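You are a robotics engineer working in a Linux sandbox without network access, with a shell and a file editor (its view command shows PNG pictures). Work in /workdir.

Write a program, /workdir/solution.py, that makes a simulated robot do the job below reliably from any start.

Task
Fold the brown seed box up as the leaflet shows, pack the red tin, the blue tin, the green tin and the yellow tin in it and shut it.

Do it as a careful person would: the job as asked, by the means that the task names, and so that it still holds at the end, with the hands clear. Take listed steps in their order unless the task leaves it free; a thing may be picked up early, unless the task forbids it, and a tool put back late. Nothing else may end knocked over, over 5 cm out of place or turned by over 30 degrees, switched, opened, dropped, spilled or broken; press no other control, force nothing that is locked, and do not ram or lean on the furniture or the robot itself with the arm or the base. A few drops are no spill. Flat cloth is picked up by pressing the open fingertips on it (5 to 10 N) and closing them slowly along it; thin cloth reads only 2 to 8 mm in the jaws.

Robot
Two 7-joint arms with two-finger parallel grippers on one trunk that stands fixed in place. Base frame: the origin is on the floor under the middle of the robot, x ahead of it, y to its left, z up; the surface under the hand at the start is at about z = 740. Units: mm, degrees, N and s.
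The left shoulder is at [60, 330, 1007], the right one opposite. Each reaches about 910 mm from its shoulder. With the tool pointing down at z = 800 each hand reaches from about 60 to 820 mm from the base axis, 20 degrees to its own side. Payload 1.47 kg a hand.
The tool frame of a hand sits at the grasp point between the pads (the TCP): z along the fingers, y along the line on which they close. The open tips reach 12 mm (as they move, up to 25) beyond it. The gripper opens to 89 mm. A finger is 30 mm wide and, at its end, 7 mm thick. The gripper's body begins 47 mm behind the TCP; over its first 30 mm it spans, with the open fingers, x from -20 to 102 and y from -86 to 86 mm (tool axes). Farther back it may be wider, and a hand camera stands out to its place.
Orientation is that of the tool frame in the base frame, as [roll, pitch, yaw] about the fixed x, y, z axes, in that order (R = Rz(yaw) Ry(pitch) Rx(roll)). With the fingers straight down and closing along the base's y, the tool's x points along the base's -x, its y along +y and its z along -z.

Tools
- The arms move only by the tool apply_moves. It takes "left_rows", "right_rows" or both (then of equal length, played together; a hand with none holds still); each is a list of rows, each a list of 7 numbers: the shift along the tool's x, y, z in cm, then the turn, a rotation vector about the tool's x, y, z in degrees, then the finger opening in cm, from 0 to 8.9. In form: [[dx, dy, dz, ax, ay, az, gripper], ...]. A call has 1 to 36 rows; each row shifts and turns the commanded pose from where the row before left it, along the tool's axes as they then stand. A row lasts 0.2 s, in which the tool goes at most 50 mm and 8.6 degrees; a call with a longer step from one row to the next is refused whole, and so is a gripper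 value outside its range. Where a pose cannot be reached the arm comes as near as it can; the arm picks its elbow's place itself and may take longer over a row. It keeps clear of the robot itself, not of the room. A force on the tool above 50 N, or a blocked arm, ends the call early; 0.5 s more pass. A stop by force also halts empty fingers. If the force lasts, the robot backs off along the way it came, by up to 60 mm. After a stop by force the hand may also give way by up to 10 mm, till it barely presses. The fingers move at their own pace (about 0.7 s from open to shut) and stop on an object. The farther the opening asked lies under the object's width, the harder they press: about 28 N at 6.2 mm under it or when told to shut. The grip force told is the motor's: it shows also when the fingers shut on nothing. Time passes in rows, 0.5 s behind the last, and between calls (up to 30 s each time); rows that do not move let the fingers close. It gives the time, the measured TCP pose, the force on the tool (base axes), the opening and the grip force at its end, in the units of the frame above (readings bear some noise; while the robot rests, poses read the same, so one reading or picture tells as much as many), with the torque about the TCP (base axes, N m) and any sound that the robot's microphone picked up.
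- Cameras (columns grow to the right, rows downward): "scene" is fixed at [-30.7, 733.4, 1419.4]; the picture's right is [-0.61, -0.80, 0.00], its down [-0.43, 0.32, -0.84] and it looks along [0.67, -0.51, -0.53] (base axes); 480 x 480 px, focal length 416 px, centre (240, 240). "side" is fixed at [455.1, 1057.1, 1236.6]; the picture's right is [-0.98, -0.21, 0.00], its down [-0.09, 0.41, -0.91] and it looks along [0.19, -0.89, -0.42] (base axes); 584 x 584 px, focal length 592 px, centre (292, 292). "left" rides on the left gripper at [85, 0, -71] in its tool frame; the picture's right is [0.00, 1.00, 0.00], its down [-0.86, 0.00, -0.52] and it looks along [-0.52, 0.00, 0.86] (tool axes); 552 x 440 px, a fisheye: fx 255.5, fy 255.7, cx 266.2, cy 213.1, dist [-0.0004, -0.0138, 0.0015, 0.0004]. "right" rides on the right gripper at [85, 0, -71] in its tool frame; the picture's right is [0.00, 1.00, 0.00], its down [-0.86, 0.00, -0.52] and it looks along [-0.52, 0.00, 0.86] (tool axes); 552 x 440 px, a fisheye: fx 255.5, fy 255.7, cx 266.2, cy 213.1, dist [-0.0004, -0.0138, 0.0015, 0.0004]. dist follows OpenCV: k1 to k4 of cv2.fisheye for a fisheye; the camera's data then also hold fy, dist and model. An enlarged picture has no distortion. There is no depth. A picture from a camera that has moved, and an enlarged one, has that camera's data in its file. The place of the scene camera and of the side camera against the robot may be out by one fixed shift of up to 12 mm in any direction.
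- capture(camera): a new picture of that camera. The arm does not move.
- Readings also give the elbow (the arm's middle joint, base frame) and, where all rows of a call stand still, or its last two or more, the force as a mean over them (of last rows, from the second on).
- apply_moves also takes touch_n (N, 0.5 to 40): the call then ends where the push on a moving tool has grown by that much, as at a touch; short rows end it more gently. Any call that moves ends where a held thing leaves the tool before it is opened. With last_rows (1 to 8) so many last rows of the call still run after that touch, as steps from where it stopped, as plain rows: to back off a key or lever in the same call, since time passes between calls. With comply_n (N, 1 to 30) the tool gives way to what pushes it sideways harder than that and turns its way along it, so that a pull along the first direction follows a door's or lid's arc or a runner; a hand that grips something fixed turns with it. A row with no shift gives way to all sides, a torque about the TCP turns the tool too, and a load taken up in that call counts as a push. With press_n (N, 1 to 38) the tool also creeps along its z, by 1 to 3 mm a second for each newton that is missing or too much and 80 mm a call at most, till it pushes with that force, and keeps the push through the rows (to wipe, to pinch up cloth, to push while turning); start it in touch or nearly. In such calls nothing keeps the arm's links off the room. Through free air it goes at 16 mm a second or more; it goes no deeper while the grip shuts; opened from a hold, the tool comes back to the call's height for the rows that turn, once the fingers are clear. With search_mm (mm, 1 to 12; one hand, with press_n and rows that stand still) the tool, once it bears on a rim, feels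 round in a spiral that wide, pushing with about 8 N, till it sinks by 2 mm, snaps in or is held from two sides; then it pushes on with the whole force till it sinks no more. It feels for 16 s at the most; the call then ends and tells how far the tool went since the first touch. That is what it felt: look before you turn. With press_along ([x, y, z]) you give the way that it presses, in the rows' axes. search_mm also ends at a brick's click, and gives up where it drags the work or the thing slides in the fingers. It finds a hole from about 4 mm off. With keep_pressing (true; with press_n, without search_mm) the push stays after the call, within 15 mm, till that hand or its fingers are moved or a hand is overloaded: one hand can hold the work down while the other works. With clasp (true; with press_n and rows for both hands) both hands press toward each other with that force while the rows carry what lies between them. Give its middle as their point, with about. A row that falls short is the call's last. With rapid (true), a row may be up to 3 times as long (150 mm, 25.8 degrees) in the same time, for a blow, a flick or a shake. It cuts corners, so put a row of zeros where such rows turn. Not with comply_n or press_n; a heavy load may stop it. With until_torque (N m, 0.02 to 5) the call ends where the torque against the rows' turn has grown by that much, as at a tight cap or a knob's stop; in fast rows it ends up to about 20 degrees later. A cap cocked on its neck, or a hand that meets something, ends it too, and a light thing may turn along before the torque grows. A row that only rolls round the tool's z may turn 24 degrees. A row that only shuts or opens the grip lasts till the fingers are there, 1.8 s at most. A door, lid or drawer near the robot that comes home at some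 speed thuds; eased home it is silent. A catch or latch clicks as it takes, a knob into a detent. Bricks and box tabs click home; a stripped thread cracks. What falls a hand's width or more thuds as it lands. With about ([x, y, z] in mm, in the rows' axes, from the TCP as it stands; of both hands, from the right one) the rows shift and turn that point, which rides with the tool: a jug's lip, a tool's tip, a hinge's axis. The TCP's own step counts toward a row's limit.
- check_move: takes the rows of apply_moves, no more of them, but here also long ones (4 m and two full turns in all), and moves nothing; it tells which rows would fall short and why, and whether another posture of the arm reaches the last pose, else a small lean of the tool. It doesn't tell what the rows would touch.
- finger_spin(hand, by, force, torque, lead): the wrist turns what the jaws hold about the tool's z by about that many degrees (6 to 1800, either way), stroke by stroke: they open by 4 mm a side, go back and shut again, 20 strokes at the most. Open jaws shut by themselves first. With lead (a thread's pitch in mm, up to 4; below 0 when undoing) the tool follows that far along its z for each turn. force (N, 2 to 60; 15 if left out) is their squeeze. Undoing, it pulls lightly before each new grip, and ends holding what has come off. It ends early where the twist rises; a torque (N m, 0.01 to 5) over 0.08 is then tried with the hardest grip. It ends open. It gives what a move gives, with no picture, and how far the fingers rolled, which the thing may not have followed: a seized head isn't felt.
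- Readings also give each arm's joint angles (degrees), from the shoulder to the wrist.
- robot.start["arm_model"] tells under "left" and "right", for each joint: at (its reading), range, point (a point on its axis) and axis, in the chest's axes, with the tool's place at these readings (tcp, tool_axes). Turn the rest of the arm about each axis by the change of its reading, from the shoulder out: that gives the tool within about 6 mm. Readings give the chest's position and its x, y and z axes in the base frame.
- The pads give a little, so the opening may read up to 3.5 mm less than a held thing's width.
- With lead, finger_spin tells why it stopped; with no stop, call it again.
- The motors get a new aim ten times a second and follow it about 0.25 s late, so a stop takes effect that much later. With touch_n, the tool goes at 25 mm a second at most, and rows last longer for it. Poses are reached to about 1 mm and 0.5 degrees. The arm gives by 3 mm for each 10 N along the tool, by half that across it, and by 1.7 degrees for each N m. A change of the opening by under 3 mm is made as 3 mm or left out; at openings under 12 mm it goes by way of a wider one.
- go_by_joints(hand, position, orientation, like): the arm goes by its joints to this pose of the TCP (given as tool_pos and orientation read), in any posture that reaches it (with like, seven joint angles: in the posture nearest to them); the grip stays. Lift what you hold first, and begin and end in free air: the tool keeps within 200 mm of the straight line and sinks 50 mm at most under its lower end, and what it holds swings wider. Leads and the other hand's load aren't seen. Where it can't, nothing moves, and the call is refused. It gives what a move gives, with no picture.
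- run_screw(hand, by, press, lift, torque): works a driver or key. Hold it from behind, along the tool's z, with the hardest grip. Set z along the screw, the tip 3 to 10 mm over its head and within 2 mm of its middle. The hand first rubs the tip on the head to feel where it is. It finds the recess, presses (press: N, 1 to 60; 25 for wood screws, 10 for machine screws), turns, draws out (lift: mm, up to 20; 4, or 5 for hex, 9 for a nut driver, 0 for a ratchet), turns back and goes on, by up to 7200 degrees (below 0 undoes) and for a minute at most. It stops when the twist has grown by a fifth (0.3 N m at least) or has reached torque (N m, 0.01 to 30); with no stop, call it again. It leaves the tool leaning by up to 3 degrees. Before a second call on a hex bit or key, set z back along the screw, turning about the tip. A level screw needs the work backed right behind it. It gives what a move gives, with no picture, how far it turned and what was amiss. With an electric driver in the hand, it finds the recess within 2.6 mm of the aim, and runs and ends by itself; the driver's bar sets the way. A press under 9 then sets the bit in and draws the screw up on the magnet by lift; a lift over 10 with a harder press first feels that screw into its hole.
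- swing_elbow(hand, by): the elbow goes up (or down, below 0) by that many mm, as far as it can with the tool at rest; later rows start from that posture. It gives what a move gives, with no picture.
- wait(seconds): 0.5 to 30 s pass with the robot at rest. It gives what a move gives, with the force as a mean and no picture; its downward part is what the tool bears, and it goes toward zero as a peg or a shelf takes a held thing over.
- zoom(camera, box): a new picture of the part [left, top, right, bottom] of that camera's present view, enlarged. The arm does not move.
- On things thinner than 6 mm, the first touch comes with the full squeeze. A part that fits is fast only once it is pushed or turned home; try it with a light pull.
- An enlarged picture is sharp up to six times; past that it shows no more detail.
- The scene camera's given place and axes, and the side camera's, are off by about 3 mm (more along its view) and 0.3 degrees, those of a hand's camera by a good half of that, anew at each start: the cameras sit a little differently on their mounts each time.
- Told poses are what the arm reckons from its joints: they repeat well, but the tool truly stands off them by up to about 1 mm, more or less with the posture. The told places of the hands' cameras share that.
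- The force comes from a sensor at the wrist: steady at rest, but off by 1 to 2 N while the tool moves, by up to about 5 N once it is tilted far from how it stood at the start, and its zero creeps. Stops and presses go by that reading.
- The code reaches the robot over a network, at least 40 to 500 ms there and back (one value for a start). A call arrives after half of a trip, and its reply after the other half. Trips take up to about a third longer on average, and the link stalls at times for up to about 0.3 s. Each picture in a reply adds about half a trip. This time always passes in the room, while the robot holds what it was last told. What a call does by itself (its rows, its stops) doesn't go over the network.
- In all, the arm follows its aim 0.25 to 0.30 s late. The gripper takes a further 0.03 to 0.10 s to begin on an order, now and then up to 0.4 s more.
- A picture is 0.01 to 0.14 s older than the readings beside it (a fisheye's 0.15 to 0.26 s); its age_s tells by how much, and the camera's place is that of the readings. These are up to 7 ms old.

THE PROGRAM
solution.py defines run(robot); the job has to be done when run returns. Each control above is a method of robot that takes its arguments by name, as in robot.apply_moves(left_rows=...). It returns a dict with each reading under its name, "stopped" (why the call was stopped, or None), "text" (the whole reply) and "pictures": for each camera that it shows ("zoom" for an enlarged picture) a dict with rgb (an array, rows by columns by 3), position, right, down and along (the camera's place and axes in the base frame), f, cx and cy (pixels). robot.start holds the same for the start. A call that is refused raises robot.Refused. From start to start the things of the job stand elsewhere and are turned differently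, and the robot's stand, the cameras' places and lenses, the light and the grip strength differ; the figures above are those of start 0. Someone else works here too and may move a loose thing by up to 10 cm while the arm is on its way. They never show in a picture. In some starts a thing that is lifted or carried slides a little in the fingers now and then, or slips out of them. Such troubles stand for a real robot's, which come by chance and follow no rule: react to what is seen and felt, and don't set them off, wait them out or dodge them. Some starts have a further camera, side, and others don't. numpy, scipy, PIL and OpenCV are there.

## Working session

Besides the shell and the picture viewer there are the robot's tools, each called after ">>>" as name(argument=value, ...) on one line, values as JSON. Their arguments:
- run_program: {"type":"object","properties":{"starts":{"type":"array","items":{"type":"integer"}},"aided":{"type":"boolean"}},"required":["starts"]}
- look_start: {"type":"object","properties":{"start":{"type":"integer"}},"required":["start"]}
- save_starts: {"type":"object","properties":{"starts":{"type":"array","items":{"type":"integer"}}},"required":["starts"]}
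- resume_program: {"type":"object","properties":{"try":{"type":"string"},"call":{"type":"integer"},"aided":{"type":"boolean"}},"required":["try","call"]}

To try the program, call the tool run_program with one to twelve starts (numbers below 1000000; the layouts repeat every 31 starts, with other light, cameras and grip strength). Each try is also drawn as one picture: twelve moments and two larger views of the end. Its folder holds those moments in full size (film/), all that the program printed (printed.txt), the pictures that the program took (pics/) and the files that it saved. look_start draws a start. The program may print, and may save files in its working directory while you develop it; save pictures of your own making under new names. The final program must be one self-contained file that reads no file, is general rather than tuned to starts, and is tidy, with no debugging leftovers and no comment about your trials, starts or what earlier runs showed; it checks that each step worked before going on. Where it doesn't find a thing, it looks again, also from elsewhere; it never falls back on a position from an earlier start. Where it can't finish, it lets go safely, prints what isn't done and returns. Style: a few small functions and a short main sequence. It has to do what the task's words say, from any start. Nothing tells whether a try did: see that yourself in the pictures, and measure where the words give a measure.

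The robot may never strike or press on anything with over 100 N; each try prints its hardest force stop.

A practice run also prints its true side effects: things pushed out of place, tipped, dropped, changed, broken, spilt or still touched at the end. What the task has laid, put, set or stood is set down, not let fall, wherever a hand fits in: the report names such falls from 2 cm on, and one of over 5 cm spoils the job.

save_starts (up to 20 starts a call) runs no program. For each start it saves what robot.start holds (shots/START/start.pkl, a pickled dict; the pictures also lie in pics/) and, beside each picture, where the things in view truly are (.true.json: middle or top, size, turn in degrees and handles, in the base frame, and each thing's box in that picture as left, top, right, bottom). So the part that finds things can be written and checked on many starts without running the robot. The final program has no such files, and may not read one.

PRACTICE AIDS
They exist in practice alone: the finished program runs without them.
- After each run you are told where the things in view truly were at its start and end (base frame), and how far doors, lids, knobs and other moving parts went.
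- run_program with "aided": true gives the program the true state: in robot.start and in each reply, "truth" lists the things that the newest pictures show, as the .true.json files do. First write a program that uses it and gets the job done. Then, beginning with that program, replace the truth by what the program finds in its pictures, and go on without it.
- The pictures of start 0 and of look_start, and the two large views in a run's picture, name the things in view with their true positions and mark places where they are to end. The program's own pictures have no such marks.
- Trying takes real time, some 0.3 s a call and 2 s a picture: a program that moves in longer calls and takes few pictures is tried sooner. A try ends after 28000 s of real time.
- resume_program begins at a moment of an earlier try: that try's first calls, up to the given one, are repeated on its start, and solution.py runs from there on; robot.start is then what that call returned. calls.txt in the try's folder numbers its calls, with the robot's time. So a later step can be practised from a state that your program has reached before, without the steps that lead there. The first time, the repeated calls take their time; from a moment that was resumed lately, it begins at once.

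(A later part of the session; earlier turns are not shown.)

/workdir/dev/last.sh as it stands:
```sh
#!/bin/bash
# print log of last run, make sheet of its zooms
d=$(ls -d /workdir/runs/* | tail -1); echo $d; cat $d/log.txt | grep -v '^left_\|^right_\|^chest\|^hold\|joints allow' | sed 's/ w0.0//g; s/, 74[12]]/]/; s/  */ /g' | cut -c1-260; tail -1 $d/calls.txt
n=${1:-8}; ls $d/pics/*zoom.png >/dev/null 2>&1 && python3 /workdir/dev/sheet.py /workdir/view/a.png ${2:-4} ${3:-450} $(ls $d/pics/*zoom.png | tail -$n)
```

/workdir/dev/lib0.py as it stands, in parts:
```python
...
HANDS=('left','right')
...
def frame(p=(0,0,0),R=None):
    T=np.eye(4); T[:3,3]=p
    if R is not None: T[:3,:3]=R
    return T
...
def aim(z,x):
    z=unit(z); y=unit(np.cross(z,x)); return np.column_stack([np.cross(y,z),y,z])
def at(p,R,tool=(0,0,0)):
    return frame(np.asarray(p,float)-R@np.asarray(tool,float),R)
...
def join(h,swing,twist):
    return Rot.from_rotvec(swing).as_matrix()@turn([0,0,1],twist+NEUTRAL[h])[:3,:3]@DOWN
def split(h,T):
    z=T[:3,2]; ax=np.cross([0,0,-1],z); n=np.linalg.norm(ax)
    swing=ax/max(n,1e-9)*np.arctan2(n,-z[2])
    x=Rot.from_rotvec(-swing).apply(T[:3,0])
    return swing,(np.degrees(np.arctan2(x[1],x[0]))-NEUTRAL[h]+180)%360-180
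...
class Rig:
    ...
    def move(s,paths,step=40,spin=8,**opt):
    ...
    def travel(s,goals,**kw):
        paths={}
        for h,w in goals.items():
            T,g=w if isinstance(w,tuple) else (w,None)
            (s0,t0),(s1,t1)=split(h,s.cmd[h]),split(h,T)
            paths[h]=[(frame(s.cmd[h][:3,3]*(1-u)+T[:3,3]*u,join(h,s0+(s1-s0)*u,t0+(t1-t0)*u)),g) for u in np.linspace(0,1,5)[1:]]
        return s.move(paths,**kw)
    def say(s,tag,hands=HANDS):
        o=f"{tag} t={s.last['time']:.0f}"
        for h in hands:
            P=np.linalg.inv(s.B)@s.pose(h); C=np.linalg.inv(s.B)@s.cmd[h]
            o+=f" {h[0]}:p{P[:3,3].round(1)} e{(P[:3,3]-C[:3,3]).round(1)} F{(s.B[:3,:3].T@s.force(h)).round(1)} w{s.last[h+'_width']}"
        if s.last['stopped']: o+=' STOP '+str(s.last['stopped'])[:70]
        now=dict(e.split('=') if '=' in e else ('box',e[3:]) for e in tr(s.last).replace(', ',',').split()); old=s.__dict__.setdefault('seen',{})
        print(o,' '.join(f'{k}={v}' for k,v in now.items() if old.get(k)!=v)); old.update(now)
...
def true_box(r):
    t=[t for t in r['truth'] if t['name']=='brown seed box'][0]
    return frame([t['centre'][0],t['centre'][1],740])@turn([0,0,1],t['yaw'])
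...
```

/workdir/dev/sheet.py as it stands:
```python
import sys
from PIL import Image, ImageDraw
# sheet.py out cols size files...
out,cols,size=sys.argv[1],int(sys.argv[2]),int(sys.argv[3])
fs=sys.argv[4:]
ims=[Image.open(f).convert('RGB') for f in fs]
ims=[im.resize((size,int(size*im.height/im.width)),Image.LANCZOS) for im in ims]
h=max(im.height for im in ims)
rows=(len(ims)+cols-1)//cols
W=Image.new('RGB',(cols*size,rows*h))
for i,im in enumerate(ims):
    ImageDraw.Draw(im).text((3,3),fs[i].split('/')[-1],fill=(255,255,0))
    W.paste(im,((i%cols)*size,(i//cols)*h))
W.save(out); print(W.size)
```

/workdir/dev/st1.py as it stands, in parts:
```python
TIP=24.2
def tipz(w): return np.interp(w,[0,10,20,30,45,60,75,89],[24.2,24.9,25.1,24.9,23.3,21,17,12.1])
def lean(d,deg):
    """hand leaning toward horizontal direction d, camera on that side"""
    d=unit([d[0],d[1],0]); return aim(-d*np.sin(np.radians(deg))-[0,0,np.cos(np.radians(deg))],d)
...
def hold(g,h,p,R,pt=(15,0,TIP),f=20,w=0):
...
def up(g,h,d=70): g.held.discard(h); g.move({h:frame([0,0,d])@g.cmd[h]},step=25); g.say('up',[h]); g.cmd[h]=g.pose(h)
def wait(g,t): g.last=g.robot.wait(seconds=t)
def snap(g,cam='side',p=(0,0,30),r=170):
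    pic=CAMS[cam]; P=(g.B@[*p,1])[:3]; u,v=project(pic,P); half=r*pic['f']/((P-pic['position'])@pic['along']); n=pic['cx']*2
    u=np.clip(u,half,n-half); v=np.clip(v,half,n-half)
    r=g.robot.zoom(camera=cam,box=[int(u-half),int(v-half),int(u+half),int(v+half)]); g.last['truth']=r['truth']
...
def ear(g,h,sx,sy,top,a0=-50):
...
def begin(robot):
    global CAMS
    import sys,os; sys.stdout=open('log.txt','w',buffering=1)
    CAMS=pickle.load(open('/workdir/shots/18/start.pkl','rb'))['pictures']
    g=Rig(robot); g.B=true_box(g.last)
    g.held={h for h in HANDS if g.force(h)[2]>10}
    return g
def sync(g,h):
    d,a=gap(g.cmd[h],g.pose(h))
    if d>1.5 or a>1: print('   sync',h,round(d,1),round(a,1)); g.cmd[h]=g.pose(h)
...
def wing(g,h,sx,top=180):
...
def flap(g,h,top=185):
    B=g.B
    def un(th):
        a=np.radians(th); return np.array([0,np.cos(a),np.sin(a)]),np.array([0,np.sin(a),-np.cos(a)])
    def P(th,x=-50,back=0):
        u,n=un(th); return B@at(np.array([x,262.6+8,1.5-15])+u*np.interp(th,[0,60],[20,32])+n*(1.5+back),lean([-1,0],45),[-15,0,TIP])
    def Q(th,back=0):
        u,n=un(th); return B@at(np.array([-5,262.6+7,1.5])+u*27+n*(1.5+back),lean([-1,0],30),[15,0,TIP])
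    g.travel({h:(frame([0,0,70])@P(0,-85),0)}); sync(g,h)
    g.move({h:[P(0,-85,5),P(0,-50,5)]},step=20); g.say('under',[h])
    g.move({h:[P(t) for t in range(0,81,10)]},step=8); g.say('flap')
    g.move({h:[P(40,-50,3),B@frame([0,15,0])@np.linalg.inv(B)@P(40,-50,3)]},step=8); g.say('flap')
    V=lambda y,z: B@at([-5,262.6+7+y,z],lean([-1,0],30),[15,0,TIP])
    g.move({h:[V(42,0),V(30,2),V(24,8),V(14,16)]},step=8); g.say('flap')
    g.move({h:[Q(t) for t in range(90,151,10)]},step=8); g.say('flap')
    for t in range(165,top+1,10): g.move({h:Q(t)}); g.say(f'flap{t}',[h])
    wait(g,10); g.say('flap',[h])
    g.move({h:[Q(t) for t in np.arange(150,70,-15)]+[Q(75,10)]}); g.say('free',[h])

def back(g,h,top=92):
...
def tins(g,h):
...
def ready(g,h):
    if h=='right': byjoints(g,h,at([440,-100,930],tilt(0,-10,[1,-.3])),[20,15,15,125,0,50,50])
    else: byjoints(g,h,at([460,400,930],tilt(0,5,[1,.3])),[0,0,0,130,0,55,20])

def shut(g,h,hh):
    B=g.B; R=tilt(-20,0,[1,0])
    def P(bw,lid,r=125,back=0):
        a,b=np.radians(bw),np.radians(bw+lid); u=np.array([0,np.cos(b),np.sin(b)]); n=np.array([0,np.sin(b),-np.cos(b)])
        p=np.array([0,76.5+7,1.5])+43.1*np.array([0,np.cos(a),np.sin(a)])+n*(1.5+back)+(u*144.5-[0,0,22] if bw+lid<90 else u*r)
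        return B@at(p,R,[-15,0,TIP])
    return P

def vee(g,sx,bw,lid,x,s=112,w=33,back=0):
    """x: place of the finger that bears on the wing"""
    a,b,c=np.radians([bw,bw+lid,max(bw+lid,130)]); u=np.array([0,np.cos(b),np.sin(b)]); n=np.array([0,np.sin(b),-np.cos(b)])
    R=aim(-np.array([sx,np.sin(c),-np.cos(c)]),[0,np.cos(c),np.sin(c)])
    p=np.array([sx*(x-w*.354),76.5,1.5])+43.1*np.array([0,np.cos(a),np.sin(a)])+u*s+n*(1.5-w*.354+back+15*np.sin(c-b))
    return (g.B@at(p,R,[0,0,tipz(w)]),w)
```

```bash
cd /workdir; dev/last.sh 3 3 480 | grep -v '^up\|^lift\|^grip'
```

```text
/workdir/runs/038_start18
carried t=266 l:p[71.7 51.3 88.9] e[ 0.2 0.3 -0.3] F[-0.2 -0. -0.3] w2.7 box=[533,170,796],90,0 BW=-1
down t=269 l:p[71. 51.5 33.7] e[-0.5 0.5 -0.5] F[0.1 0.2 0. ] w2.7 box=[533,170,742],90,0
left t=271 l:p[71.6 51.3 89. ] e[ 0.1 0.3 -0.2] F[-0.2 -0. 0.3] w29.9 
right [28.0, -5.5, -0.4, 130.9, 11.2, 50.5, 37.1]
wing t=298 l:p[102.8 189.3 42.6] e[ 2.7 -0.7 0.5] F[ 4.7 -0.7 -1.2] box=[534,171,742],90,0 RW=91
free t=300 l:p[131.1 189.3 31.8] e[ 0.5 -0.7 0.6] F[-0.2 0.2 0. ] RW=45
wing t=325 r:p[-103.2 188.3 42. ] e[-3.1 -1.7 -0.1] F[-5.9 0.4 1.2] box=[533,170,742],89,0 LW=80
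free t=326 r:p[-130.2 190.4 31.8] e[0.4 0.4 0.6] F[ 0.4 -0.3 -0.2] LW=39
under t=332 r:p[-76.4 290. -13.7] e[ 1.3 -0.6 -0.2] F[-0.3 -0.1 -0.5] 
flap t=334 l:p[ -4.7 182.1 30.9] e[ 0.6 -4.5 4.6] F[ 2.4 -3.4 10.7] r:p[-79. 281.5 22.5] e[-1.3 3.9 -1.8] F[-4.1 5.8 -1.6] box=[534,170,742],89,0 FL=58
flap t=336 l:p[ -4.7 182.1 30.9] e[ 0.6 -4.5 4.6] F[ 2.3 -3.4 10.4] r:p[-77. 308.8 7.5] e[ 0.7 -1.1 -0.1] F[ 0.1 -0.1 -0.5] FL=27
flap t=340 l:p[ -5. 182. 30.9] e[ 0.3 -4.6 4.6] F[ 1.9 -3.5 10.2] r:p[ -2.1 285.9 45.4] e[2. 2.3 0.9] F[-0.7 3.8 2. ] box=[535,169,742],89,0 FL=74
flap t=343 l:p[ -5. 182. 30.9] e[ 0.3 -4.6 4.6] F[ 1.5 -3.6 10.2] r:p[ -2.9 247.2 46.9] e[1.2 0.2 2.1] F[-0.7 2.1 2.6] FL=141
flap165 t=344 r:p[ -3.1 242.7 39.7] e[ 1. -1.2 1.3] F[-0.4 -0. 2.9] FL=160
flap175 t=345 r:p[ -3. 241.2 35.2] e[ 1.1 -1.6 1.4] F[-0.2 -0.1 3.1] FL=171
flap t=356 r:p[ -3. 241.2 34.8] e[ 1.1 -1.6 1. ] F[ 0.2 -0.2 2.4] box=[535,168,742],89,0 FL=172
free t=358 r:p[ -3.3 285.8 53.7] e[ 0.8 -1.9 0.6] F[ 0.4 -0.2 -0.2] FL=103
under t=379 r:p[-94.4 243.4 -18.1] e[-0.6 -0.1 -0.1] F[ 0.1 0.4 -0.4] 
back t=381 l:p[-6.6 -7.8 30.3] e[-0.9 -3.2 8.3] F[-0.3 2.9 19.2] r:p[-95.1 223.1 74.4] e[-1.4 0.3 0.2] F[-2.7 1. -1.1] LW=46 RS=89 BW=19
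back t=384 l:p[-6.5 -7.9 30.3] e[-0.8 -3.3 8.3] F[-0.5 2.7 19. ] r:p[-94.7 165.5 133.6] e[-1. 0.7 0.3] F[-2.3 1.1 -1.3] LW=40 BW=24
back t=386 l:p[-6.5 -7.9 30.3] e[-0.8 -3.3 8.3] F[-0.6 2.8 19.2] r:p[-94.8 79.9 155.2] e[-1.1 0.4 -0.3] F[-0.4 1.2 0. ] LW=39
free t=396 r:p[-152.9 218.9 81.6] e[-0.2 0.3 -0.3] F[-0.1 0.1 -0.3] box=[534,169,741],89,0 LW=30 BW=6
left [4.6, -9.2, -16.4, 132.7, 2.8, 57.1, 3.5]
right [24.2, -5.8, 3.3, 131.2, 12.0, 50.3, 36.5]
set t=418 r:p[ 34.7 -17.4 35.3] e[ 0.7 0.8 -1.5] F[-0. 0.3 0.9] w46.2 
set t=434 r:p[34.1 35.7 35.9] e[ 0.1 0.9 -0.9] F[-0. 0.3 0.7] w46.9 
 sync right 2.2 0.3
set t=450 r:p[-35.9 -17.8 37.1] e[-1.9 0.4 0.3] F[-0. 0.3 0.4] w46.2 
set t=466 r:p[-35.8 35.5 37.4] e[-1.8 0.6 0.6] F[-0.2 0.2 0.6] w46.9 
right [25.2, -5.6, 2.3, 131.1, 11.6, 50.2, 37.0]
packed t=472 l:p[227.8 81. 189.9] e[-1.1 -0.1 -0.5] F[ 0.2 -0.1 0.2] r:p[-272.3 83.2 190. ] e[0. 0. 0.] F[ 0.1 -0.1 -0.1] w54.4 
 sync right 1.7 0.3
 sync left 1.7 0.3
creased t=490 l:p[ 52.3 -78.8 73.3] e[ 0.7 -0.8 4.9] F[-0.2 2. 7.4] r:p[ 6.1 12.1 176.8] e[ 0.3 -0.9 1.1] F[ 0.3 0.1 -0.1] 
free t=505 r:p[ 5.9 178.1 170. ] e[ 0.1 -0.5 0.9] F[-0. 0.2 -0.4] 
left [3.2, -9.2, -15.0, 132.8, 3.0, 57.2, 3.3]
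right [21.3, -5.3, 6.0, 130.6, 12.2, 50.9, 36.6]
218 516.0 s go_by_joints
(1440, 480)
```

View /workdir/view/a.png

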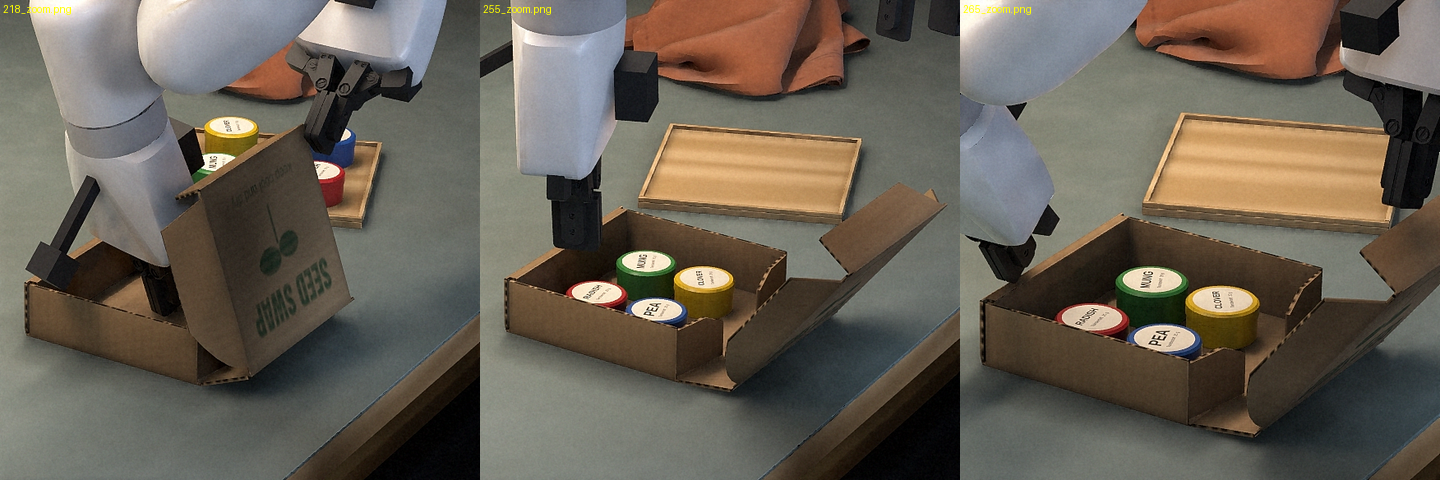

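```bash
cd /workdir; awk '$2>357 && $2<367' runs/038_start18/calls.txt | tr '\n' ';'
cat > dev/e1.py <<'EOF'
def run(robot):
    g=begin(robot); h='right'
    up(g,'right',80); ready(g,'right')
    hold(g,'left',[10,0],lean([1,-.3],20))
    ear(g,'right',-1,1,170,60); up(g,'left',70)
    g.travel({'left':g.B@at([90,90,90],lean([1,0],20),[0,0,TIP])})
    hold(g,'right',[-10,0],lean([-1,0],20))
    ear(g,'left',1,1,170,60); up(g,'right',120); ready(g,'right')
    hold(g,'left',[0,-10],lean([1,-.3],20))
    back(g,'right'); up(g,'left',130); ready(g,'left')
    up(g,'right',80); ready(g,'right'); g.B=true_box(g.last)
    tins(g,'right'); up(g,'right',60); ready(g,'right')
    snap(g,p=(0,60,70),r=180); g.say('packed'); g.B=B=true_box(g.last)
    P=shut(g,h,'left')
    g.travel({h:(frame([0,0,80])@P(35,0,back=10),0)}); sync(g,h)
    g.move({h:P(35,0,back=10)})
    R=lean([1,0],35)
    g.travel({'left':(B@at([50,-78,90],R,[15,0,TIP]),0)}); sync(g,'left')
    for z in (47,40): g.move({'left':[B@at([50,-78,z],R,[15,0,TIP]),None]},step=15)
    g.held.add('left')
    g.move({h:[P(t,0) for t in range(40,91,10)]+[P(90,t) for t in (10,20,30,35)]},step=15); g.say('creased'); wait(g,10)
    g.move({h:[P(90,t) for t in (20,10,0)]+[P(t,0) for t in (80,70,60)]},step=15); snap(g,p=(0,120,110),r=80); g.say('free',[h])
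    up(g,'left',130); ready(g,'left'); up(g,h,70); g.move({h:frame([0,-200,0])@g.cmd[h]}); ready(g,h); g.B=true_box(g.last)
    SX={'left':1,'right':-1}
    def both(*ps,**kw): g.move({h:[vee(g,SX[h],*p) for p in ps]+[None] for h in HANDS},**kw)
    g.travel({h:vee(g,SX[h],50,10,135) for h in HANDS}); print(g.last['left_joint angles'],g.last['right_joint angles'])
    both((50,10,95),step=15); g.say('behind'); snap(g,p=(0,80,90),r=130)
    both((70,20,95),(90,30,95),(90,38,95),step=10); g.say('swept'); snap(g,p=(0,30,70),r=130)
    both((90,38,76),step=4); g.say('in'); snap(g,p=(0,30,70),r=130)
    for t in (45,52,58,64): both((90,t,76),step=6); g.say(f'lid{t}')
    snap(g,p=(0,30,70),r=130); print(g.last['left_joint angles'],g.last['right_joint angles'])
    both((90,64,130),step=10); g.say('off'); snap(g,p=(0,30,70),r=130)
EOF
cat dev/lib0.py dev/st1.py dev/e1.py > solution.py
```

```text
156 358.2 s apply_moves;157 359.5 s apply_moves;158 362.1 s apply_moves;159 363.8 s apply_moves;160 366.4 s apply_moves;
```

>>> resume_program(try="038_start18", call=159, aided=true)

```text
start 18: the program crashed; ended at 404 s after 20 calls; force stops 0; side effects: swap box is still touched; picture: runs/039_start18/film.png
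truly, at the start (base frame, mm): brown seed box middle [543.0, 171.0, 741.0], turned -94.0 degrees; tin middle [543.0, -95.0, 758.0], turned -81.0 degrees; brown seed box inside top [545.0, 171.0, 743.0], turned -94.0 degrees; tin middle [573.0, -174.0, 758.0], turned -72.0 degrees; tin middle [622.0, -66.0, 758.0], turned -63.0 degrees; tin middle [651.0, -144.0, 758.0], turned -54.0 degrees; tin board middle [597.0, -120.0, 745.0], turned -69.0 degrees; brown seed box wall top middle [420.0, 180.0, 741.0], turned to -0.0 degrees (shut 90.0, open 0.0); brown seed box front wall middle [445.0, 179.0, 741.0], turned to -0.0 degrees (shut 90.0, open 0.0); brown seed box inner wall middle [396.0, 182.0, 741.0], turned to 0.0 degrees (shut 90.0, open 0.0); brown seed box left front ear middle [451.0, 281.0, 741.0], turned to -0.0 degrees (shut 90.0, open 0.0); brown seed box right front ear middle [435.0, 76.0, 741.0], turned to -0.0 degrees (shut 90.0, open 0.0); brown seed box left side middle [551.0, 274.0, 741.0], turned to 0.0 degrees (shut 90.0, open 0.0); brown seed box right side middle [535.0, 68.0, 741.0], turned to 0.0 degrees (shut 90.0, open 0.0); brown seed box back wall middle [641.0, 163.0, 741.0], turned to -0.0 degrees (shut 90.0, open 0.0); brown seed box left back ear middle [648.0, 266.0, 741.0], turned to 0.0 degrees (shut 90.0, open 0.0)
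truly, at the end (base frame, mm): brown seed box middle [533.0, 170.0, 741.0], turned 89.0 degrees; tin middle [543.0, -95.0, 758.0], turned -81.0 degrees; brown seed box inside top [531.0, 170.0, 743.0], turned 89.0 degrees; tin middle [573.0, -174.0, 758.0], turned -72.0 degrees; tin middle [622.0, -66.0, 758.0], turned -63.0 degrees; tin middle [651.0, -144.0, 758.0], turned -54.0 degrees; brown seed box inner wall middle [602.0, 168.0, 764.0], turned to 90.7 degrees (shut 90.0, open 0.0); brown seed box wall top middle [606.0, 168.0, 785.0], turned to 88.3 degrees (shut 90.0, open 0.0); brown seed box front wall middle [610.0, 168.0, 763.0], turned to 89.3 degrees (shut 90.0, open 0.0); brown seed box left side middle [531.0, 88.0, 763.0], turned to 89.6 degrees (shut 90.0, open 0.0); brown seed box right side middle [534.0, 251.0, 763.0], turned to 90.0 degrees (shut 90.0, open 0.0); brown seed box left back ear middle [460.0, 113.0, 763.0], turned to 93.1 degrees (shut 90.0, open 0.0); brown seed box right front ear middle [607.0, 223.0, 763.0], turned to 89.5 degrees (shut 90.0, open 0.0); brown seed box right back ear middle [455.0, 228.0, 763.0], turned to 78.2 degrees (shut 90.0, open 0.0); brown seed box back wall middle [434.0, 171.0, 741.0], turned to 0.0 degrees (shut 90.0, open 0.0); brown seed box right lid wing middle [340.0, 261.0, 753.0], turned to 44.9 degrees (shut 90.0, open 0.0)
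truly, parts that move: brown seed box wall top turns from 90 (shut) to 0 (open) degrees: -0 at the start, -0 to 88.3 on the way, 88.3 at the end; brown seed box front wall turns from 90 (shut) to 0 (open) degrees: -0 at the start, -0 to 89.3 on the way, 89.3 at the end; brown seed box inner wall turns from 90 (shut) to 0 (open) degrees: 0 at the start, 0 to 90.7 on the way, 90.7 at the end; brown seed box left front ear turns from 90 (shut) to 0 (open) degrees: -0 at the start, -0 to -0 on the way, -0 at the end; brown seed box right front ear turns from 90 (shut) to 0 (open) degrees: -0 at the start, -0 to 89.5 on the way, 89.5 at the end; brown seed box left side turns from 90 (shut) to 0 (open) degrees: 0 at the start, 0 to 90.1 on the way, 89.6 at the end; brown seed box right side turns from 90 (shut) to 0 (open) degrees: 0 at the start, 0 to 90 on the way, 90 at the end; brown seed box back wall turns from 90 (shut) to 0 (open) degrees: -0 at the start, -1 to 0.1 on the way, 0 at the end
Traceback (most recent call last):
  File "solution.py", line 277, in run
    hold(g,'right',[-10,0],lean([-1,0],20))
    ~~~~^^^^^^^^^^^^^^^^^^^^^^^^^^^^^^^^^^^
  File "solution.py", line 119, in hold
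    g.move({h:[frame(d)@g.cmd[h],None,None]},step=3); g.say('hold',[h])
    ~~~~~~^^^^^^^^^^^^^^^^^^^^^^^^^^^^^^^^^^^^^^^^^^
  File "solution.py", line 69, in move
    if d>15 or a>6: print(s.last['text']); raise RuntimeError(f'short {h} {d} {a}')
                                           ^^^^^^^^^^^^^^^^^^^^^^^^^^^^^^^^^^^^^^^^
RuntimeError: short right 16.09502326598917 0.8602307192562618
```

```bash
cd /workdir; dev/last.sh 6 3 480 | grep -v '^up\|^lift\|^grip\|^set'
```

```text
/workdir/runs/039_start18
right [24.2, -5.5, 3.3, 131.0, 11.9, 50.5, 36.6]
ear t=388 r:p[-60.1 48.6 42.2] e[ 1. -0.4 0.8] F[ 2.7 0. -0.3] LBE=172
free t=390 r:p[-41.8 60.8 88.6] e[ 0.3 -0.4 0.2] F[-0. 0.2 -0.3] LBE=93
time: 404.0
179 404.0 s apply_moves
```

View /workdir/view/a.png

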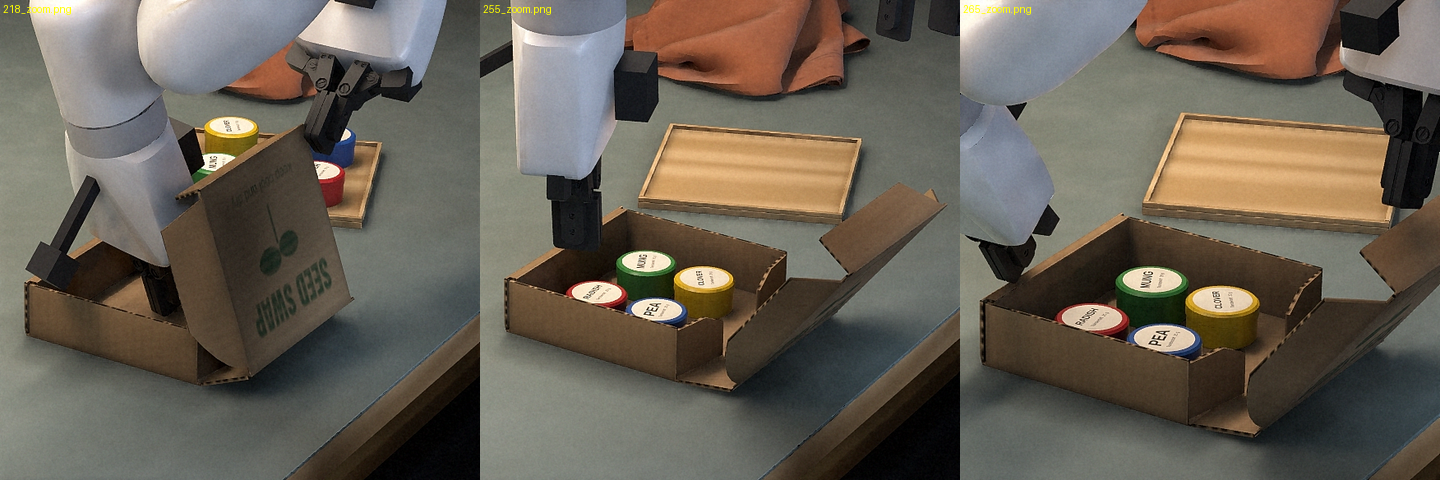

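```bash
cd /workdir; grep '^hold\|wrist_force\|joint ang' runs/039_start18/log.txt | cut -c1-120; sed -i 's/if d>15 or a>6/if d>24 or a>6/' dev/lib0.py; tail -8 runs/039_start18/calls.txt | tr '\n' ';'; python3 - <<'EOF'
s=open('dev/e1.py').read().split('\n')
open('dev/e1.py','w').write('\n'.join(s[:2]+s[6:]))
EOF
head -4 dev/e1.py; cat dev/lib0.py dev/st1.py dev/e1.py > solution.py
```

```text
hold t=377 l:p[ 3.7  1.7 30.4] e[-0.9 -1.   4.6] F[-0.9  3.8 12.5] w0.0 box=[533,168,741],89,0 IW=91 FW=89 RFE=90
hold t=378 l:p[ 3.7  1.7 30.2] e[-0.7 -2.1  8.5] F[-0.4  6.  20.7] w0.0 
hold t=380 l:p[ 3.7  1.9 30.3] e[-0.6 -3.6  8.2] F[-1.3  0.6 16.7] w0.0 
hold t=401 r:p[-3.7 -1.9 30.5] e[ 0.9 -2.1  7.4] F[-2.7  2.4  9. ] w0.0 box=[532,169,741],89,0
hold t=402 r:p[-3.5 -2.1 30.3] e[ 1.9 -2.9 13.2] F[-3.2  3.3 15.8] w0.0 box=[533,170,741],89,0
left_wrist_force: [0.2, -0.6, 0.1]
left_joint angles: [99.2, 19.0, -100.7, 140.8, 49.0, 56.2, 53.5]
right_wrist_force: [-3.2, -3.3, 18.0]
right_joint angles: [39.0, 47.1, 5.6, 86.7, 19.0, 32.9, 118.7]
172 391.6 s apply_moves;173 393.4 s apply_moves;174 395.1 s apply_moves;175 397.0 s apply_moves;176 399.0 s apply_moves;177 400.7 s apply_moves;178 402.5 s apply_moves;179 404.0 s apply_moves;def run(robot):
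    g=begin(robot); h='right'
    hold(g,'right',[-10,0],lean([-1,0],20))
    ear(g,'left',1,1,170,60); up(g,'right',120); ready(g,'right')
```

>>> resume_program(try="039_start18", call=173, aided=true)

```text
start 18: the program ran to its end; ended at 594 s after 85 calls; force stops 0; side effects: swap box left dust is still touched; picture: runs/040_start18/film.png
truly, at the start (base frame, mm): brown seed box middle [543.0, 171.0, 741.0], turned -94.0 degrees; tin middle [543.0, -95.0, 758.0], turned -81.0 degrees; brown seed box inside top [545.0, 171.0, 743.0], turned -94.0 degrees; tin middle [573.0, -174.0, 758.0], turned -72.0 degrees; tin middle [622.0, -66.0, 758.0], turned -63.0 degrees; tin middle [651.0, -144.0, 758.0], turned -54.0 degrees; tin board middle [597.0, -120.0, 745.0], turned -69.0 degrees; brown seed box wall top middle [420.0, 180.0, 741.0], turned to -0.0 degrees (shut 90.0, open 0.0); brown seed box front wall middle [445.0, 179.0, 741.0], turned to -0.0 degrees (shut 90.0, open 0.0); brown seed box inner wall middle [396.0, 182.0, 741.0], turned to 0.0 degrees (shut 90.0, open 0.0); brown seed box left front ear middle [451.0, 281.0, 741.0], turned to -0.0 degrees (shut 90.0, open 0.0); brown seed box right front ear middle [435.0, 76.0, 741.0], turned to -0.0 degrees (shut 90.0, open 0.0); brown seed box left side middle [551.0, 274.0, 741.0], turned to 0.0 degrees (shut 90.0, open 0.0); brown seed box right side middle [535.0, 68.0, 741.0], turned to 0.0 degrees (shut 90.0, open 0.0); brown seed box back wall middle [641.0, 163.0, 741.0], turned to -0.0 degrees (shut 90.0, open 0.0); brown seed box left back ear middle [648.0, 266.0, 741.0], turned to 0.0 degrees (shut 90.0, open 0.0)
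truly, at the end (base frame, mm): brown seed box middle [564.0, 161.0, 741.0], turned 93.0 degrees; tin middle [584.0, 196.0, 755.0], turned -78.0 degrees; brown seed box inside top [562.0, 161.0, 743.0], turned 93.0 degrees; tin middle [532.0, 193.0, 755.0], turned -69.0 degrees; tin middle [589.0, 128.0, 755.0], turned -60.0 degrees; tin middle [536.0, 125.0, 755.0], turned -51.0 degrees; brown seed box left lid wing middle [547.0, 69.0, 831.0], turned to 35.9 degrees (shut 90.0, open 0.0); brown seed box right lid wing middle [536.0, 249.0, 831.0], turned to 37.3 degrees (shut 90.0, open 0.0); brown seed box left side middle [568.0, 79.0, 763.0], turned to 89.2 degrees (shut 90.0, open 0.0); brown seed box right side middle [559.0, 242.0, 763.0], turned to 89.0 degrees (shut 90.0, open 0.0); brown seed box left back ear middle [495.0, 99.0, 763.0], turned to 93.1 degrees (shut 90.0, open 0.0); brown seed box lid middle [533.0, 159.0, 836.0], turned to 50.2 degrees (shut 90.0, open 0.0); brown seed box right back ear middle [487.0, 214.0, 763.0], turned to 89.7 degrees (shut 90.0, open 0.0); brown seed box lid flap middle [592.0, 162.0, 872.0], turned to 103.0 degrees (shut 90.0, open 0.0); brown seed box back wall middle [485.0, 156.0, 763.0], turned to 84.2 degrees (shut 90.0, open 0.0); brown seed box wall top middle [637.0, 165.0, 785.0], turned to 88.3 degrees (shut 90.0, open 0.0)
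truly, parts that move: brown seed box wall top turns from 90 (shut) to 0 (open) degrees: -0 at the start, -0 to 88.3 on the way, 88.3 at the end; brown seed box front wall turns from 90 (shut) to 0 (open) degrees: -0 at the start, -0 to 89.3 on the way, 89.3 at the end; brown seed box inner wall turns from 90 (shut) to 0 (open) degrees: 0 at the start, 0 to 90.7 on the way, 90.7 at the end; brown seed box left front ear turns from 90 (shut) to 0 (open) degrees: -0 at the start, -0 to -0 on the way, -0 at the end; brown seed box right front ear turns from 90 (shut) to 0 (open) degrees: -0 at the start, -0 to -0 on the way, -0 at the end; brown seed box left side turns from 90 (shut) to 0 (open) degrees: 0 at the start, 0 to 90.1 on the way, 89.2 at the end; brown seed box right side turns from 90 (shut) to 0 (open) degrees: 0 at the start, 0 to 90 on the way, 89 at the end; brown seed box back wall turns from 90 (shut) to 0 (open) degrees: -0 at the start, -0 to 91.5 on the way, 84.2 at the end
```

```bash
cd /workdir; dev/last.sh 6 3 480 | grep -v '^up\|^lift\|^grip\|^set'
```

```text
/workdir/runs/040_start18
ear t=410 l:p[60.7 49.1 41.4] e[-0.4 0.1 0. ] F[-0.9 0.2 0.1] box=[533,170,741],89,0 RBE=171
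free t=412 l:p[41.3 61.6 88.6] e[-0.7 0.5 0.2] F[-0.7 -0. 0.4] RBE=90
right [25.6, -5.8, 1.9, 131.2, 11.9, 50.2, 36.5]
under t=433 r:p[-93.8 243.7 -18.2] e[-0. 0.2 -0.2] F[-0.1 0.1 -0.2] FL=103
back t=435 l:p[-5.2 -9.2 30.4] e[-0.8 -3.8 8.7] F[-0.1 0.9 16.3] r:p[-94.3 222.4 74.4] e[-0.6 -0.4 0.2] F[-2.4 0.7 -1.7] LW=46 LID=11
back t=437 l:p[-5.1 -9.2 30.4] e[-0.7 -3.8 8.7] F[-0. 1. 16.4] r:p[-94.2 164.2 133.3] e[-0.5 -0.6 -0. ] F[-0.9 1.2 -0.5] LW=40 BW=51
back t=440 l:p[-5.1 -9.2 30.4] e[-0.7 -3.8 8.7] F[-0.1 1. 16.6] r:p[-93.6 78.4 155. ] e[ 0.1 -1. -0.5] F[-1.4 0.9 -0.4] BW=87 LID=10
free t=450 r:p[-152.8 218.4 81.7] e[-0.1 -0.2 -0.2] F[ 0. 0. -0.5] box=[533,168,741],89,0 LW=39 BW=42
left [4.8, -9.4, -16.5, 133.0, 2.5, 56.9, 3.8]
right [22.6, -5.5, 4.8, 131.0, 12.0, 50.6, 36.6]
 sync right 1.6 0.4
 sync right 1.6 0.6
right [24.9, -5.7, 2.6, 131.1, 11.9, 50.2, 36.5]
packed t=525 l:p[229. 74.9 189.6] e[-1. -0.6 -0.2] F[-0.1 0.1 0. ] r:p[-270.5 86.4 190.2] e[0. 0. 0.] F[0.6 0.2 0.1] w54.4 
creased t=543 l:p[ 50.7 -79.9 73.8] e[-0.9 -1.9 5.4] F[-0.4 0.3 6.1] r:p[ 5.5 12.1 174.7] e[-0.3 -0.9 -1. ] F[ 0.4 0.9 -0.3] box=[532,169,742],89,1 LID=34
free t=558 r:p[ 6.5 178. 169.4] e[ 0.7 -0.6 0.3] F[ 0.2 -0.1 -0.5] box=[532,169,741],89,0 LID=17
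left [3.4, -9.3, -15.2, 133.0, 3.1, 56.8, 3.3]
right [20.5, -5.3, 6.8, 130.7, 12.5, 50.7, 36.2]
[22.2, -46.9, -64.6, 174.5, 40.9, 34.1, -92.3] [0.4, -8.4, 52.1, 151.6, 175.0, 29.5, -139.0]
behind t=576 l:p[100.5 177.5 140.6] e[-0.2 0.6 -0.1] F[-0.5 0.1 -0.4] w32.6 r:p[-101.2 177.3 140.7] e[-0.5 0.4 -0. ] F[-0.7 0.7 0.9] w32.6 box=[534,166,741],91,0 LID=17
swept t=581 l:p[100.9 13.7 137.7] e[ 0.2 0.4 -0.4] F[-0.2 0.3 -0.1] w32.6 r:p[-100.6 14.1 139.3] e[0.1 0.9 1.2] F[-1.1 0.8 1.3] w32.6 box=[553,165,741],92,0 LW=40 RW=46 LID=32 BW=91
in t=583 l:p[ 80.9 14.6 138.5] e[-0.8 1.4 0.4] F[-0.3 0.4 0. ] w32.6 r:p[-81.4 14.6 139. ] e[0.3 1.3 0.9] F[-0.5 1. 1.2] w32.6 box=[561,162,741],93,0 RW=47 LW=39 LID=37
lid45 t=586 l:p[ 81.8 3.3 128.8] e[ 0.1 0.9 -0.1] F[-0.1 0.3 0.1] w32.6 r:p[-81.9 3.1 130.1] e[-0.2 0.7 1.2] F[-0.7 0.9 1.3] w32.6 box=[562,162,741],93,0 RW=45 LID=45
lid52 t=587 l:p[ 82.1 -6.6 119.2] e[ 0.4 0.8 -0. ] F[-0.2 0.2 0.6] w32.6 r:p[-81.6 -6.2 120.9] e[0.1 1.1 1.7] F[-0.4 0.8 2.7] w32.6 box=[563,162,741],94,0 RW=41 LID=54 RBE=93
lid58 t=589 l:p[ 84.1 -14.2 111.3] e[2.4 0.4 1.2] F[2.9 1.1 3.1] w33.3 r:p[-82.7 -14.1 111.8] e[-1. 0.5 1.7] F[-0.9 0.4 3. ] w33.3 box=[563,162,741],93,0 RW=29 LW=29 LID=59 RS=89 LBE=107 RBE=106
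lid64 t=590 l:p[ 84.4 -20.9 101.5] e[2.7 0.1 1.3] F[3.6 0.9 3.2] w33.7 r:p[-82.4 -19.7 102. ] e[-0.7 1.3 1.8] F[-1.3 0.4 3.1] w33.3 box=[563,161,741],93,0 RW=19 LW=20 LS=89 LID=65 LBE=112 RBE=112 BW=92
[-8.2, 15.0, 1.5, 130.1, 75.0, 49.4, -78.3] [-100.3, -38.4, 131.6, 113.1, 115.1, 41.5, -59.4]
off t=593 l:p[136.2 -20.2 99.8] e[ 0.5 0.8 -0.4] F[-0.4 -0. -0.3] w32.6 r:p[-136.4 -20.1 101. ] e[-0.7 0.9 0.8] F[-0.3 0.9 0.6] w32.6 box=[564,161,741],93,0 LW=36 RW=37 LBE=93 LID=50 RBE=90 BW=84
258 593.2 s zoom
(1440, 960)
```

View /workdir/view/a.png

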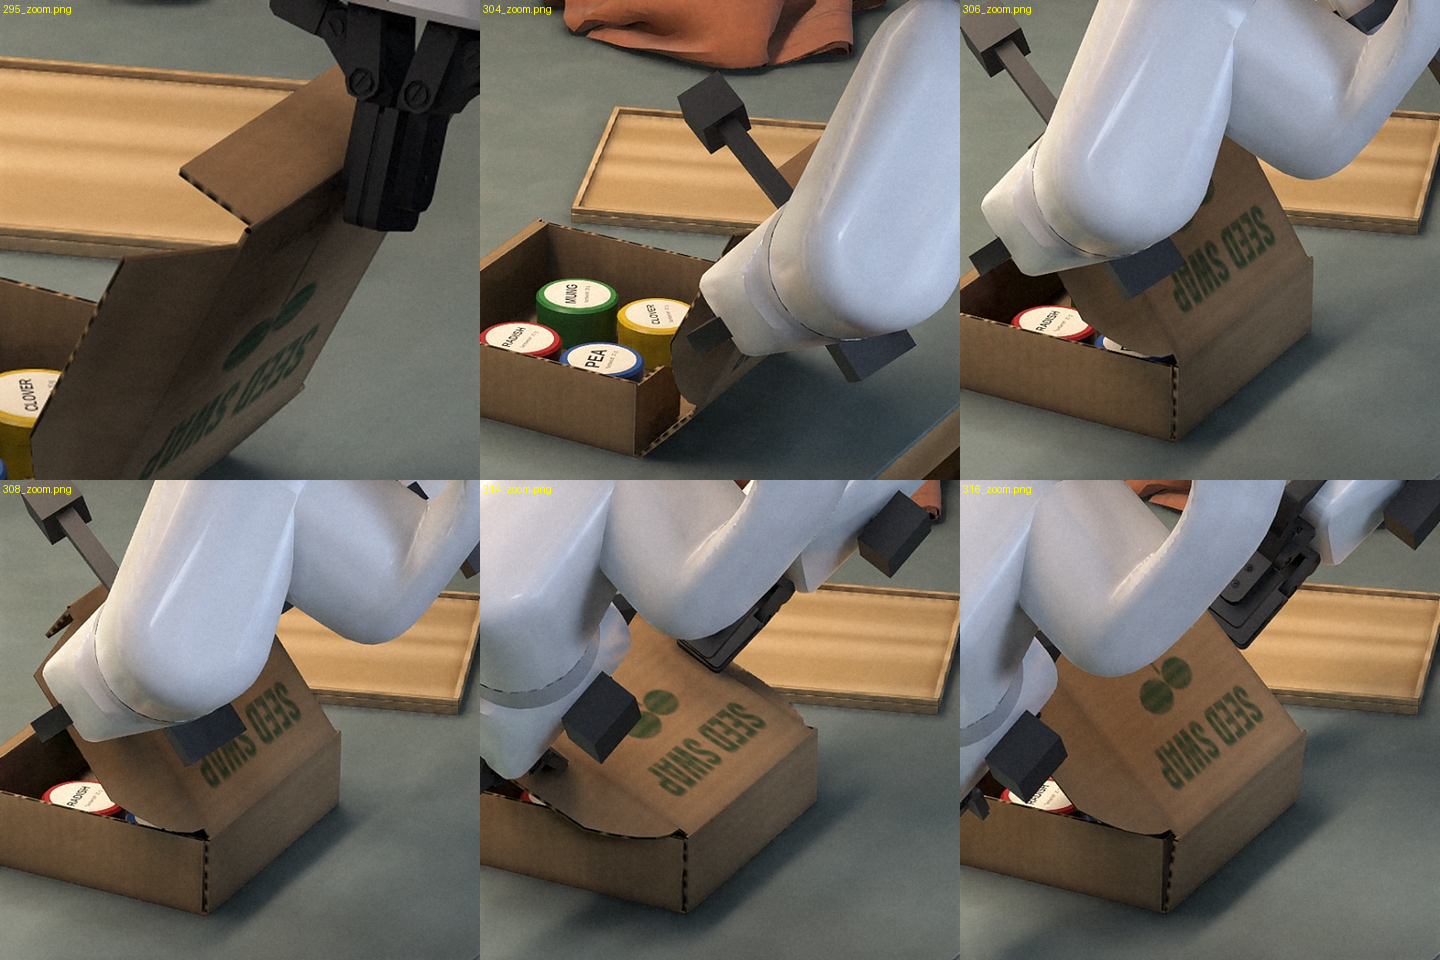

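```bash
cd /workdir; awk '$2>519' runs/040_start18/calls.txt | sed 's/ s apply_moves//' | tr '\n' ';'
```

```text
226 519.2;227 521.5;228 522.9;229 524.7 s go_by_joints;230 525.0 s zoom;231 529.2;232 530.7;233 534.0;234 535.6;235 536.9;236 542.6;237 553.4 s wait;238 557.5;239 557.8 s zoom;240 560.0;241 562.4 s go_by_joints;242 563.9;243 565.9;244 568.9 s go_by_joints;245 572.9;246 575.6;247 576.0 s zoom;248 580.8;249 581.1 s zoom;250 583.3;251 583.7 s zoom;252 585.5;253 587.2;254 588.7;255 590.1;256 590.4 s zoom;257 592.9;258 593.2 s zoom;
```

```bash
cd /workdir
awk '$2>268 && $2<283' runs/038_start18/calls.txt | tr '\n' ';'
python3 - <<'EOF'
s=open('dev/st1.py').read()
s=s[:s.index('def vee')]+'''def vee(g,sx,bw,lid,x,w=0,s=115,back=0):
    """x: place of the finger that bears on the lid"""
    a,b,c=np.radians([bw,bw+lid,max(bw+lid,128)]); u=np.array([0,np.cos(b),np.sin(b)]); n=np.array([0,np.sin(b),-np.cos(b)])
    R=aim(-np.array([sx*1.15*-np.cos(c),0,1]),[0,np.cos(c),np.sin(c)])
    p=np.array([sx*x,76.5,1.5])+43.1*np.array([0,np.cos(a),np.sin(a)])+u*s+n*(1.5+back)
    side=np.sign(R[:,1]@[0,np.sin(c),-np.cos(c)])
    return (g.B@at(p,R,[14,side*w/2,tipz(w)-1]),w)
'''
s=s.replace("for t in range(165,top+1,10): g.move({h:Q(t)}); g.say(f'flap{t}',[h])","g.move({h:Q(top)})")
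open('dev/st1.py','w').write(s)
EOF
cat > dev/e1.py <<'EOF'
def run(robot):
    g=begin(robot); h='right'
    ready(g,'right')
    hold(g,'left',[10,0],lean([1,-.3],20))
    ear(g,'right',-1,1,170,60); up(g,'left',70)
    g.travel({'left':g.B@at([90,90,90],lean([1,0],20),[0,0,TIP])})
    hold(g,'right',[-10,0],lean([-1,0],20),f=14)
    ear(g,'left',1,1,170,60); up(g,'right',70)
    g.travel({'left':g.B@at([135,236,90],lean([1,0],25),[0,0,TIP])})
    hold(g,'right',[5,180],lean([-1,0],25))
    wing(g,'left',1,120); up(g,'left',50); up(g,'right',60)
    g.travel({'right':g.B@at([-135,236,70],lean([-1,0],25),[0,0,TIP])})
    hold(g,'left',[-5,180],lean([.6,-.8],25))
    wing(g,'right',-1,125); up(g,'right',50)
    flap(g,'right',155); up(g,'right',40)
    g.travel({'right':g.B@at([-140,240,80],lean([-1,0],45),[0,0,TIP])})
    up(g,'left',80); g.B=true_box(g.last)
    hold(g,'left',[0,-10],lean([1,-.3],20))
    back(g,'right'); up(g,'left',130); ready(g,'left')
    up(g,'right',80); ready(g,'right'); g.B=true_box(g.last)
    tins(g,'right'); up(g,'right',60); ready(g,'right')
    snap(g,p=(0,60,70),r=180); g.say('packed')
EOF
cat dev/lib0.py dev/st1.py dev/e1.py > solution.py
```

```text
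119 268.7 s apply_moves;120 271.0 s apply_moves;121 274.2 s apply_moves;122 277.0 s go_by_joints;123 280.3 s apply_moves;124 282.1 s apply_moves;
```

>>> resume_program(try="038_start18", call=120, aided=true)

```text
start 18: the program ran to its end; ended at 516 s after 106 calls; force stops 0; side effects: none; picture: runs/041_start18/film.png
truly, at the start (base frame, mm): brown seed box middle [543.0, 171.0, 741.0], turned -94.0 degrees; tin middle [543.0, -95.0, 758.0], turned -81.0 degrees; brown seed box inside top [545.0, 171.0, 743.0], turned -94.0 degrees; tin middle [573.0, -174.0, 758.0], turned -72.0 degrees; tin middle [622.0, -66.0, 758.0], turned -63.0 degrees; tin middle [651.0, -144.0, 758.0], turned -54.0 degrees; tin board middle [597.0, -120.0, 745.0], turned -69.0 degrees; brown seed box wall top middle [420.0, 180.0, 741.0], turned to -0.0 degrees (shut 90.0, open 0.0); brown seed box front wall middle [445.0, 179.0, 741.0], turned to -0.0 degrees (shut 90.0, open 0.0); brown seed box inner wall middle [396.0, 182.0, 741.0], turned to 0.0 degrees (shut 90.0, open 0.0); brown seed box left front ear middle [451.0, 281.0, 741.0], turned to -0.0 degrees (shut 90.0, open 0.0); brown seed box right front ear middle [435.0, 76.0, 741.0], turned to -0.0 degrees (shut 90.0, open 0.0); brown seed box left side middle [551.0, 274.0, 741.0], turned to 0.0 degrees (shut 90.0, open 0.0); brown seed box right side middle [535.0, 68.0, 741.0], turned to 0.0 degrees (shut 90.0, open 0.0); brown seed box back wall middle [641.0, 163.0, 741.0], turned to -0.0 degrees (shut 90.0, open 0.0); brown seed box left back ear middle [648.0, 266.0, 741.0], turned to 0.0 degrees (shut 90.0, open 0.0)
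truly, at the end (base frame, mm): brown seed box middle [534.0, 166.0, 741.0], turned 87.0 degrees; tin middle [562.0, 199.0, 755.0], turned -84.0 degrees; brown seed box inside top [533.0, 166.0, 743.0], turned 87.0 degrees; tin middle [508.0, 202.0, 755.0], turned -75.0 degrees; tin middle [558.0, 131.0, 755.0], turned -66.0 degrees; tin middle [505.0, 134.0, 755.0], turned -57.0 degrees; brown seed box right lid wing middle [383.0, 258.0, 830.0], turned to 59.1 degrees (shut 90.0, open 0.0); brown seed box left lid wing middle [375.0, 87.0, 829.0], turned to 55.8 degrees (shut 90.0, open 0.0); brown seed box right side middle [538.0, 248.0, 763.0], turned to 89.9 degrees (shut 90.0, open 0.0); brown seed box right back ear middle [464.0, 227.0, 763.0], turned to 91.1 degrees (shut 90.0, open 0.0); tin board middle [597.0, -120.0, 745.0], turned -69.0 degrees; brown seed box left side middle [531.0, 85.0, 763.0], turned to 89.9 degrees (shut 90.0, open 0.0); brown seed box lid flap middle [329.0, 175.0, 879.0], turned to 84.3 degrees (shut 90.0, open 0.0); brown seed box lid middle [372.0, 173.0, 818.0], turned to 0.2 degrees (shut 90.0, open 0.0); brown seed box left back ear middle [460.0, 112.0, 763.0], turned to 92.9 degrees (shut 90.0, open 0.0); brown seed box back wall middle [441.0, 170.0, 756.0], turned to 41.4 degrees (shut 90.0, open 0.0)
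truly, parts that move: brown seed box wall top turns from 90 (shut) to 0 (open) degrees: -0 at the start, -0 to 88.3 on the way, 88.3 at the end; brown seed box front wall turns from 90 (shut) to 0 (open) degrees: -0 at the start, -0 to 89.3 on the way, 89.3 at the end; brown seed box inner wall turns from 90 (shut) to 0 (open) degrees: 0 at the start, 0 to 90.7 on the way, 90.7 at the end; brown seed box left front ear turns from 90 (shut) to 0 (open) degrees: -0 at the start, -0 to -0 on the way, -0 at the end; brown seed box right front ear turns from 90 (shut) to 0 (open) degrees: -0 at the start, -0 to 89.5 on the way, 89.5 at the end; brown seed box left side turns from 90 (shut) to 0 (open) degrees: 0 at the start, 0 to 90.1 on the way, 89.9 at the end; brown seed box right side turns from 90 (shut) to 0 (open) degrees: 0 at the start, 0 to 90 on the way, 89.9 at the end; brown seed box back wall turns from 90 (shut) to 0 (open) degrees: -0 at the start, -1 to 86.9 on the way, 41.4 at the end
```

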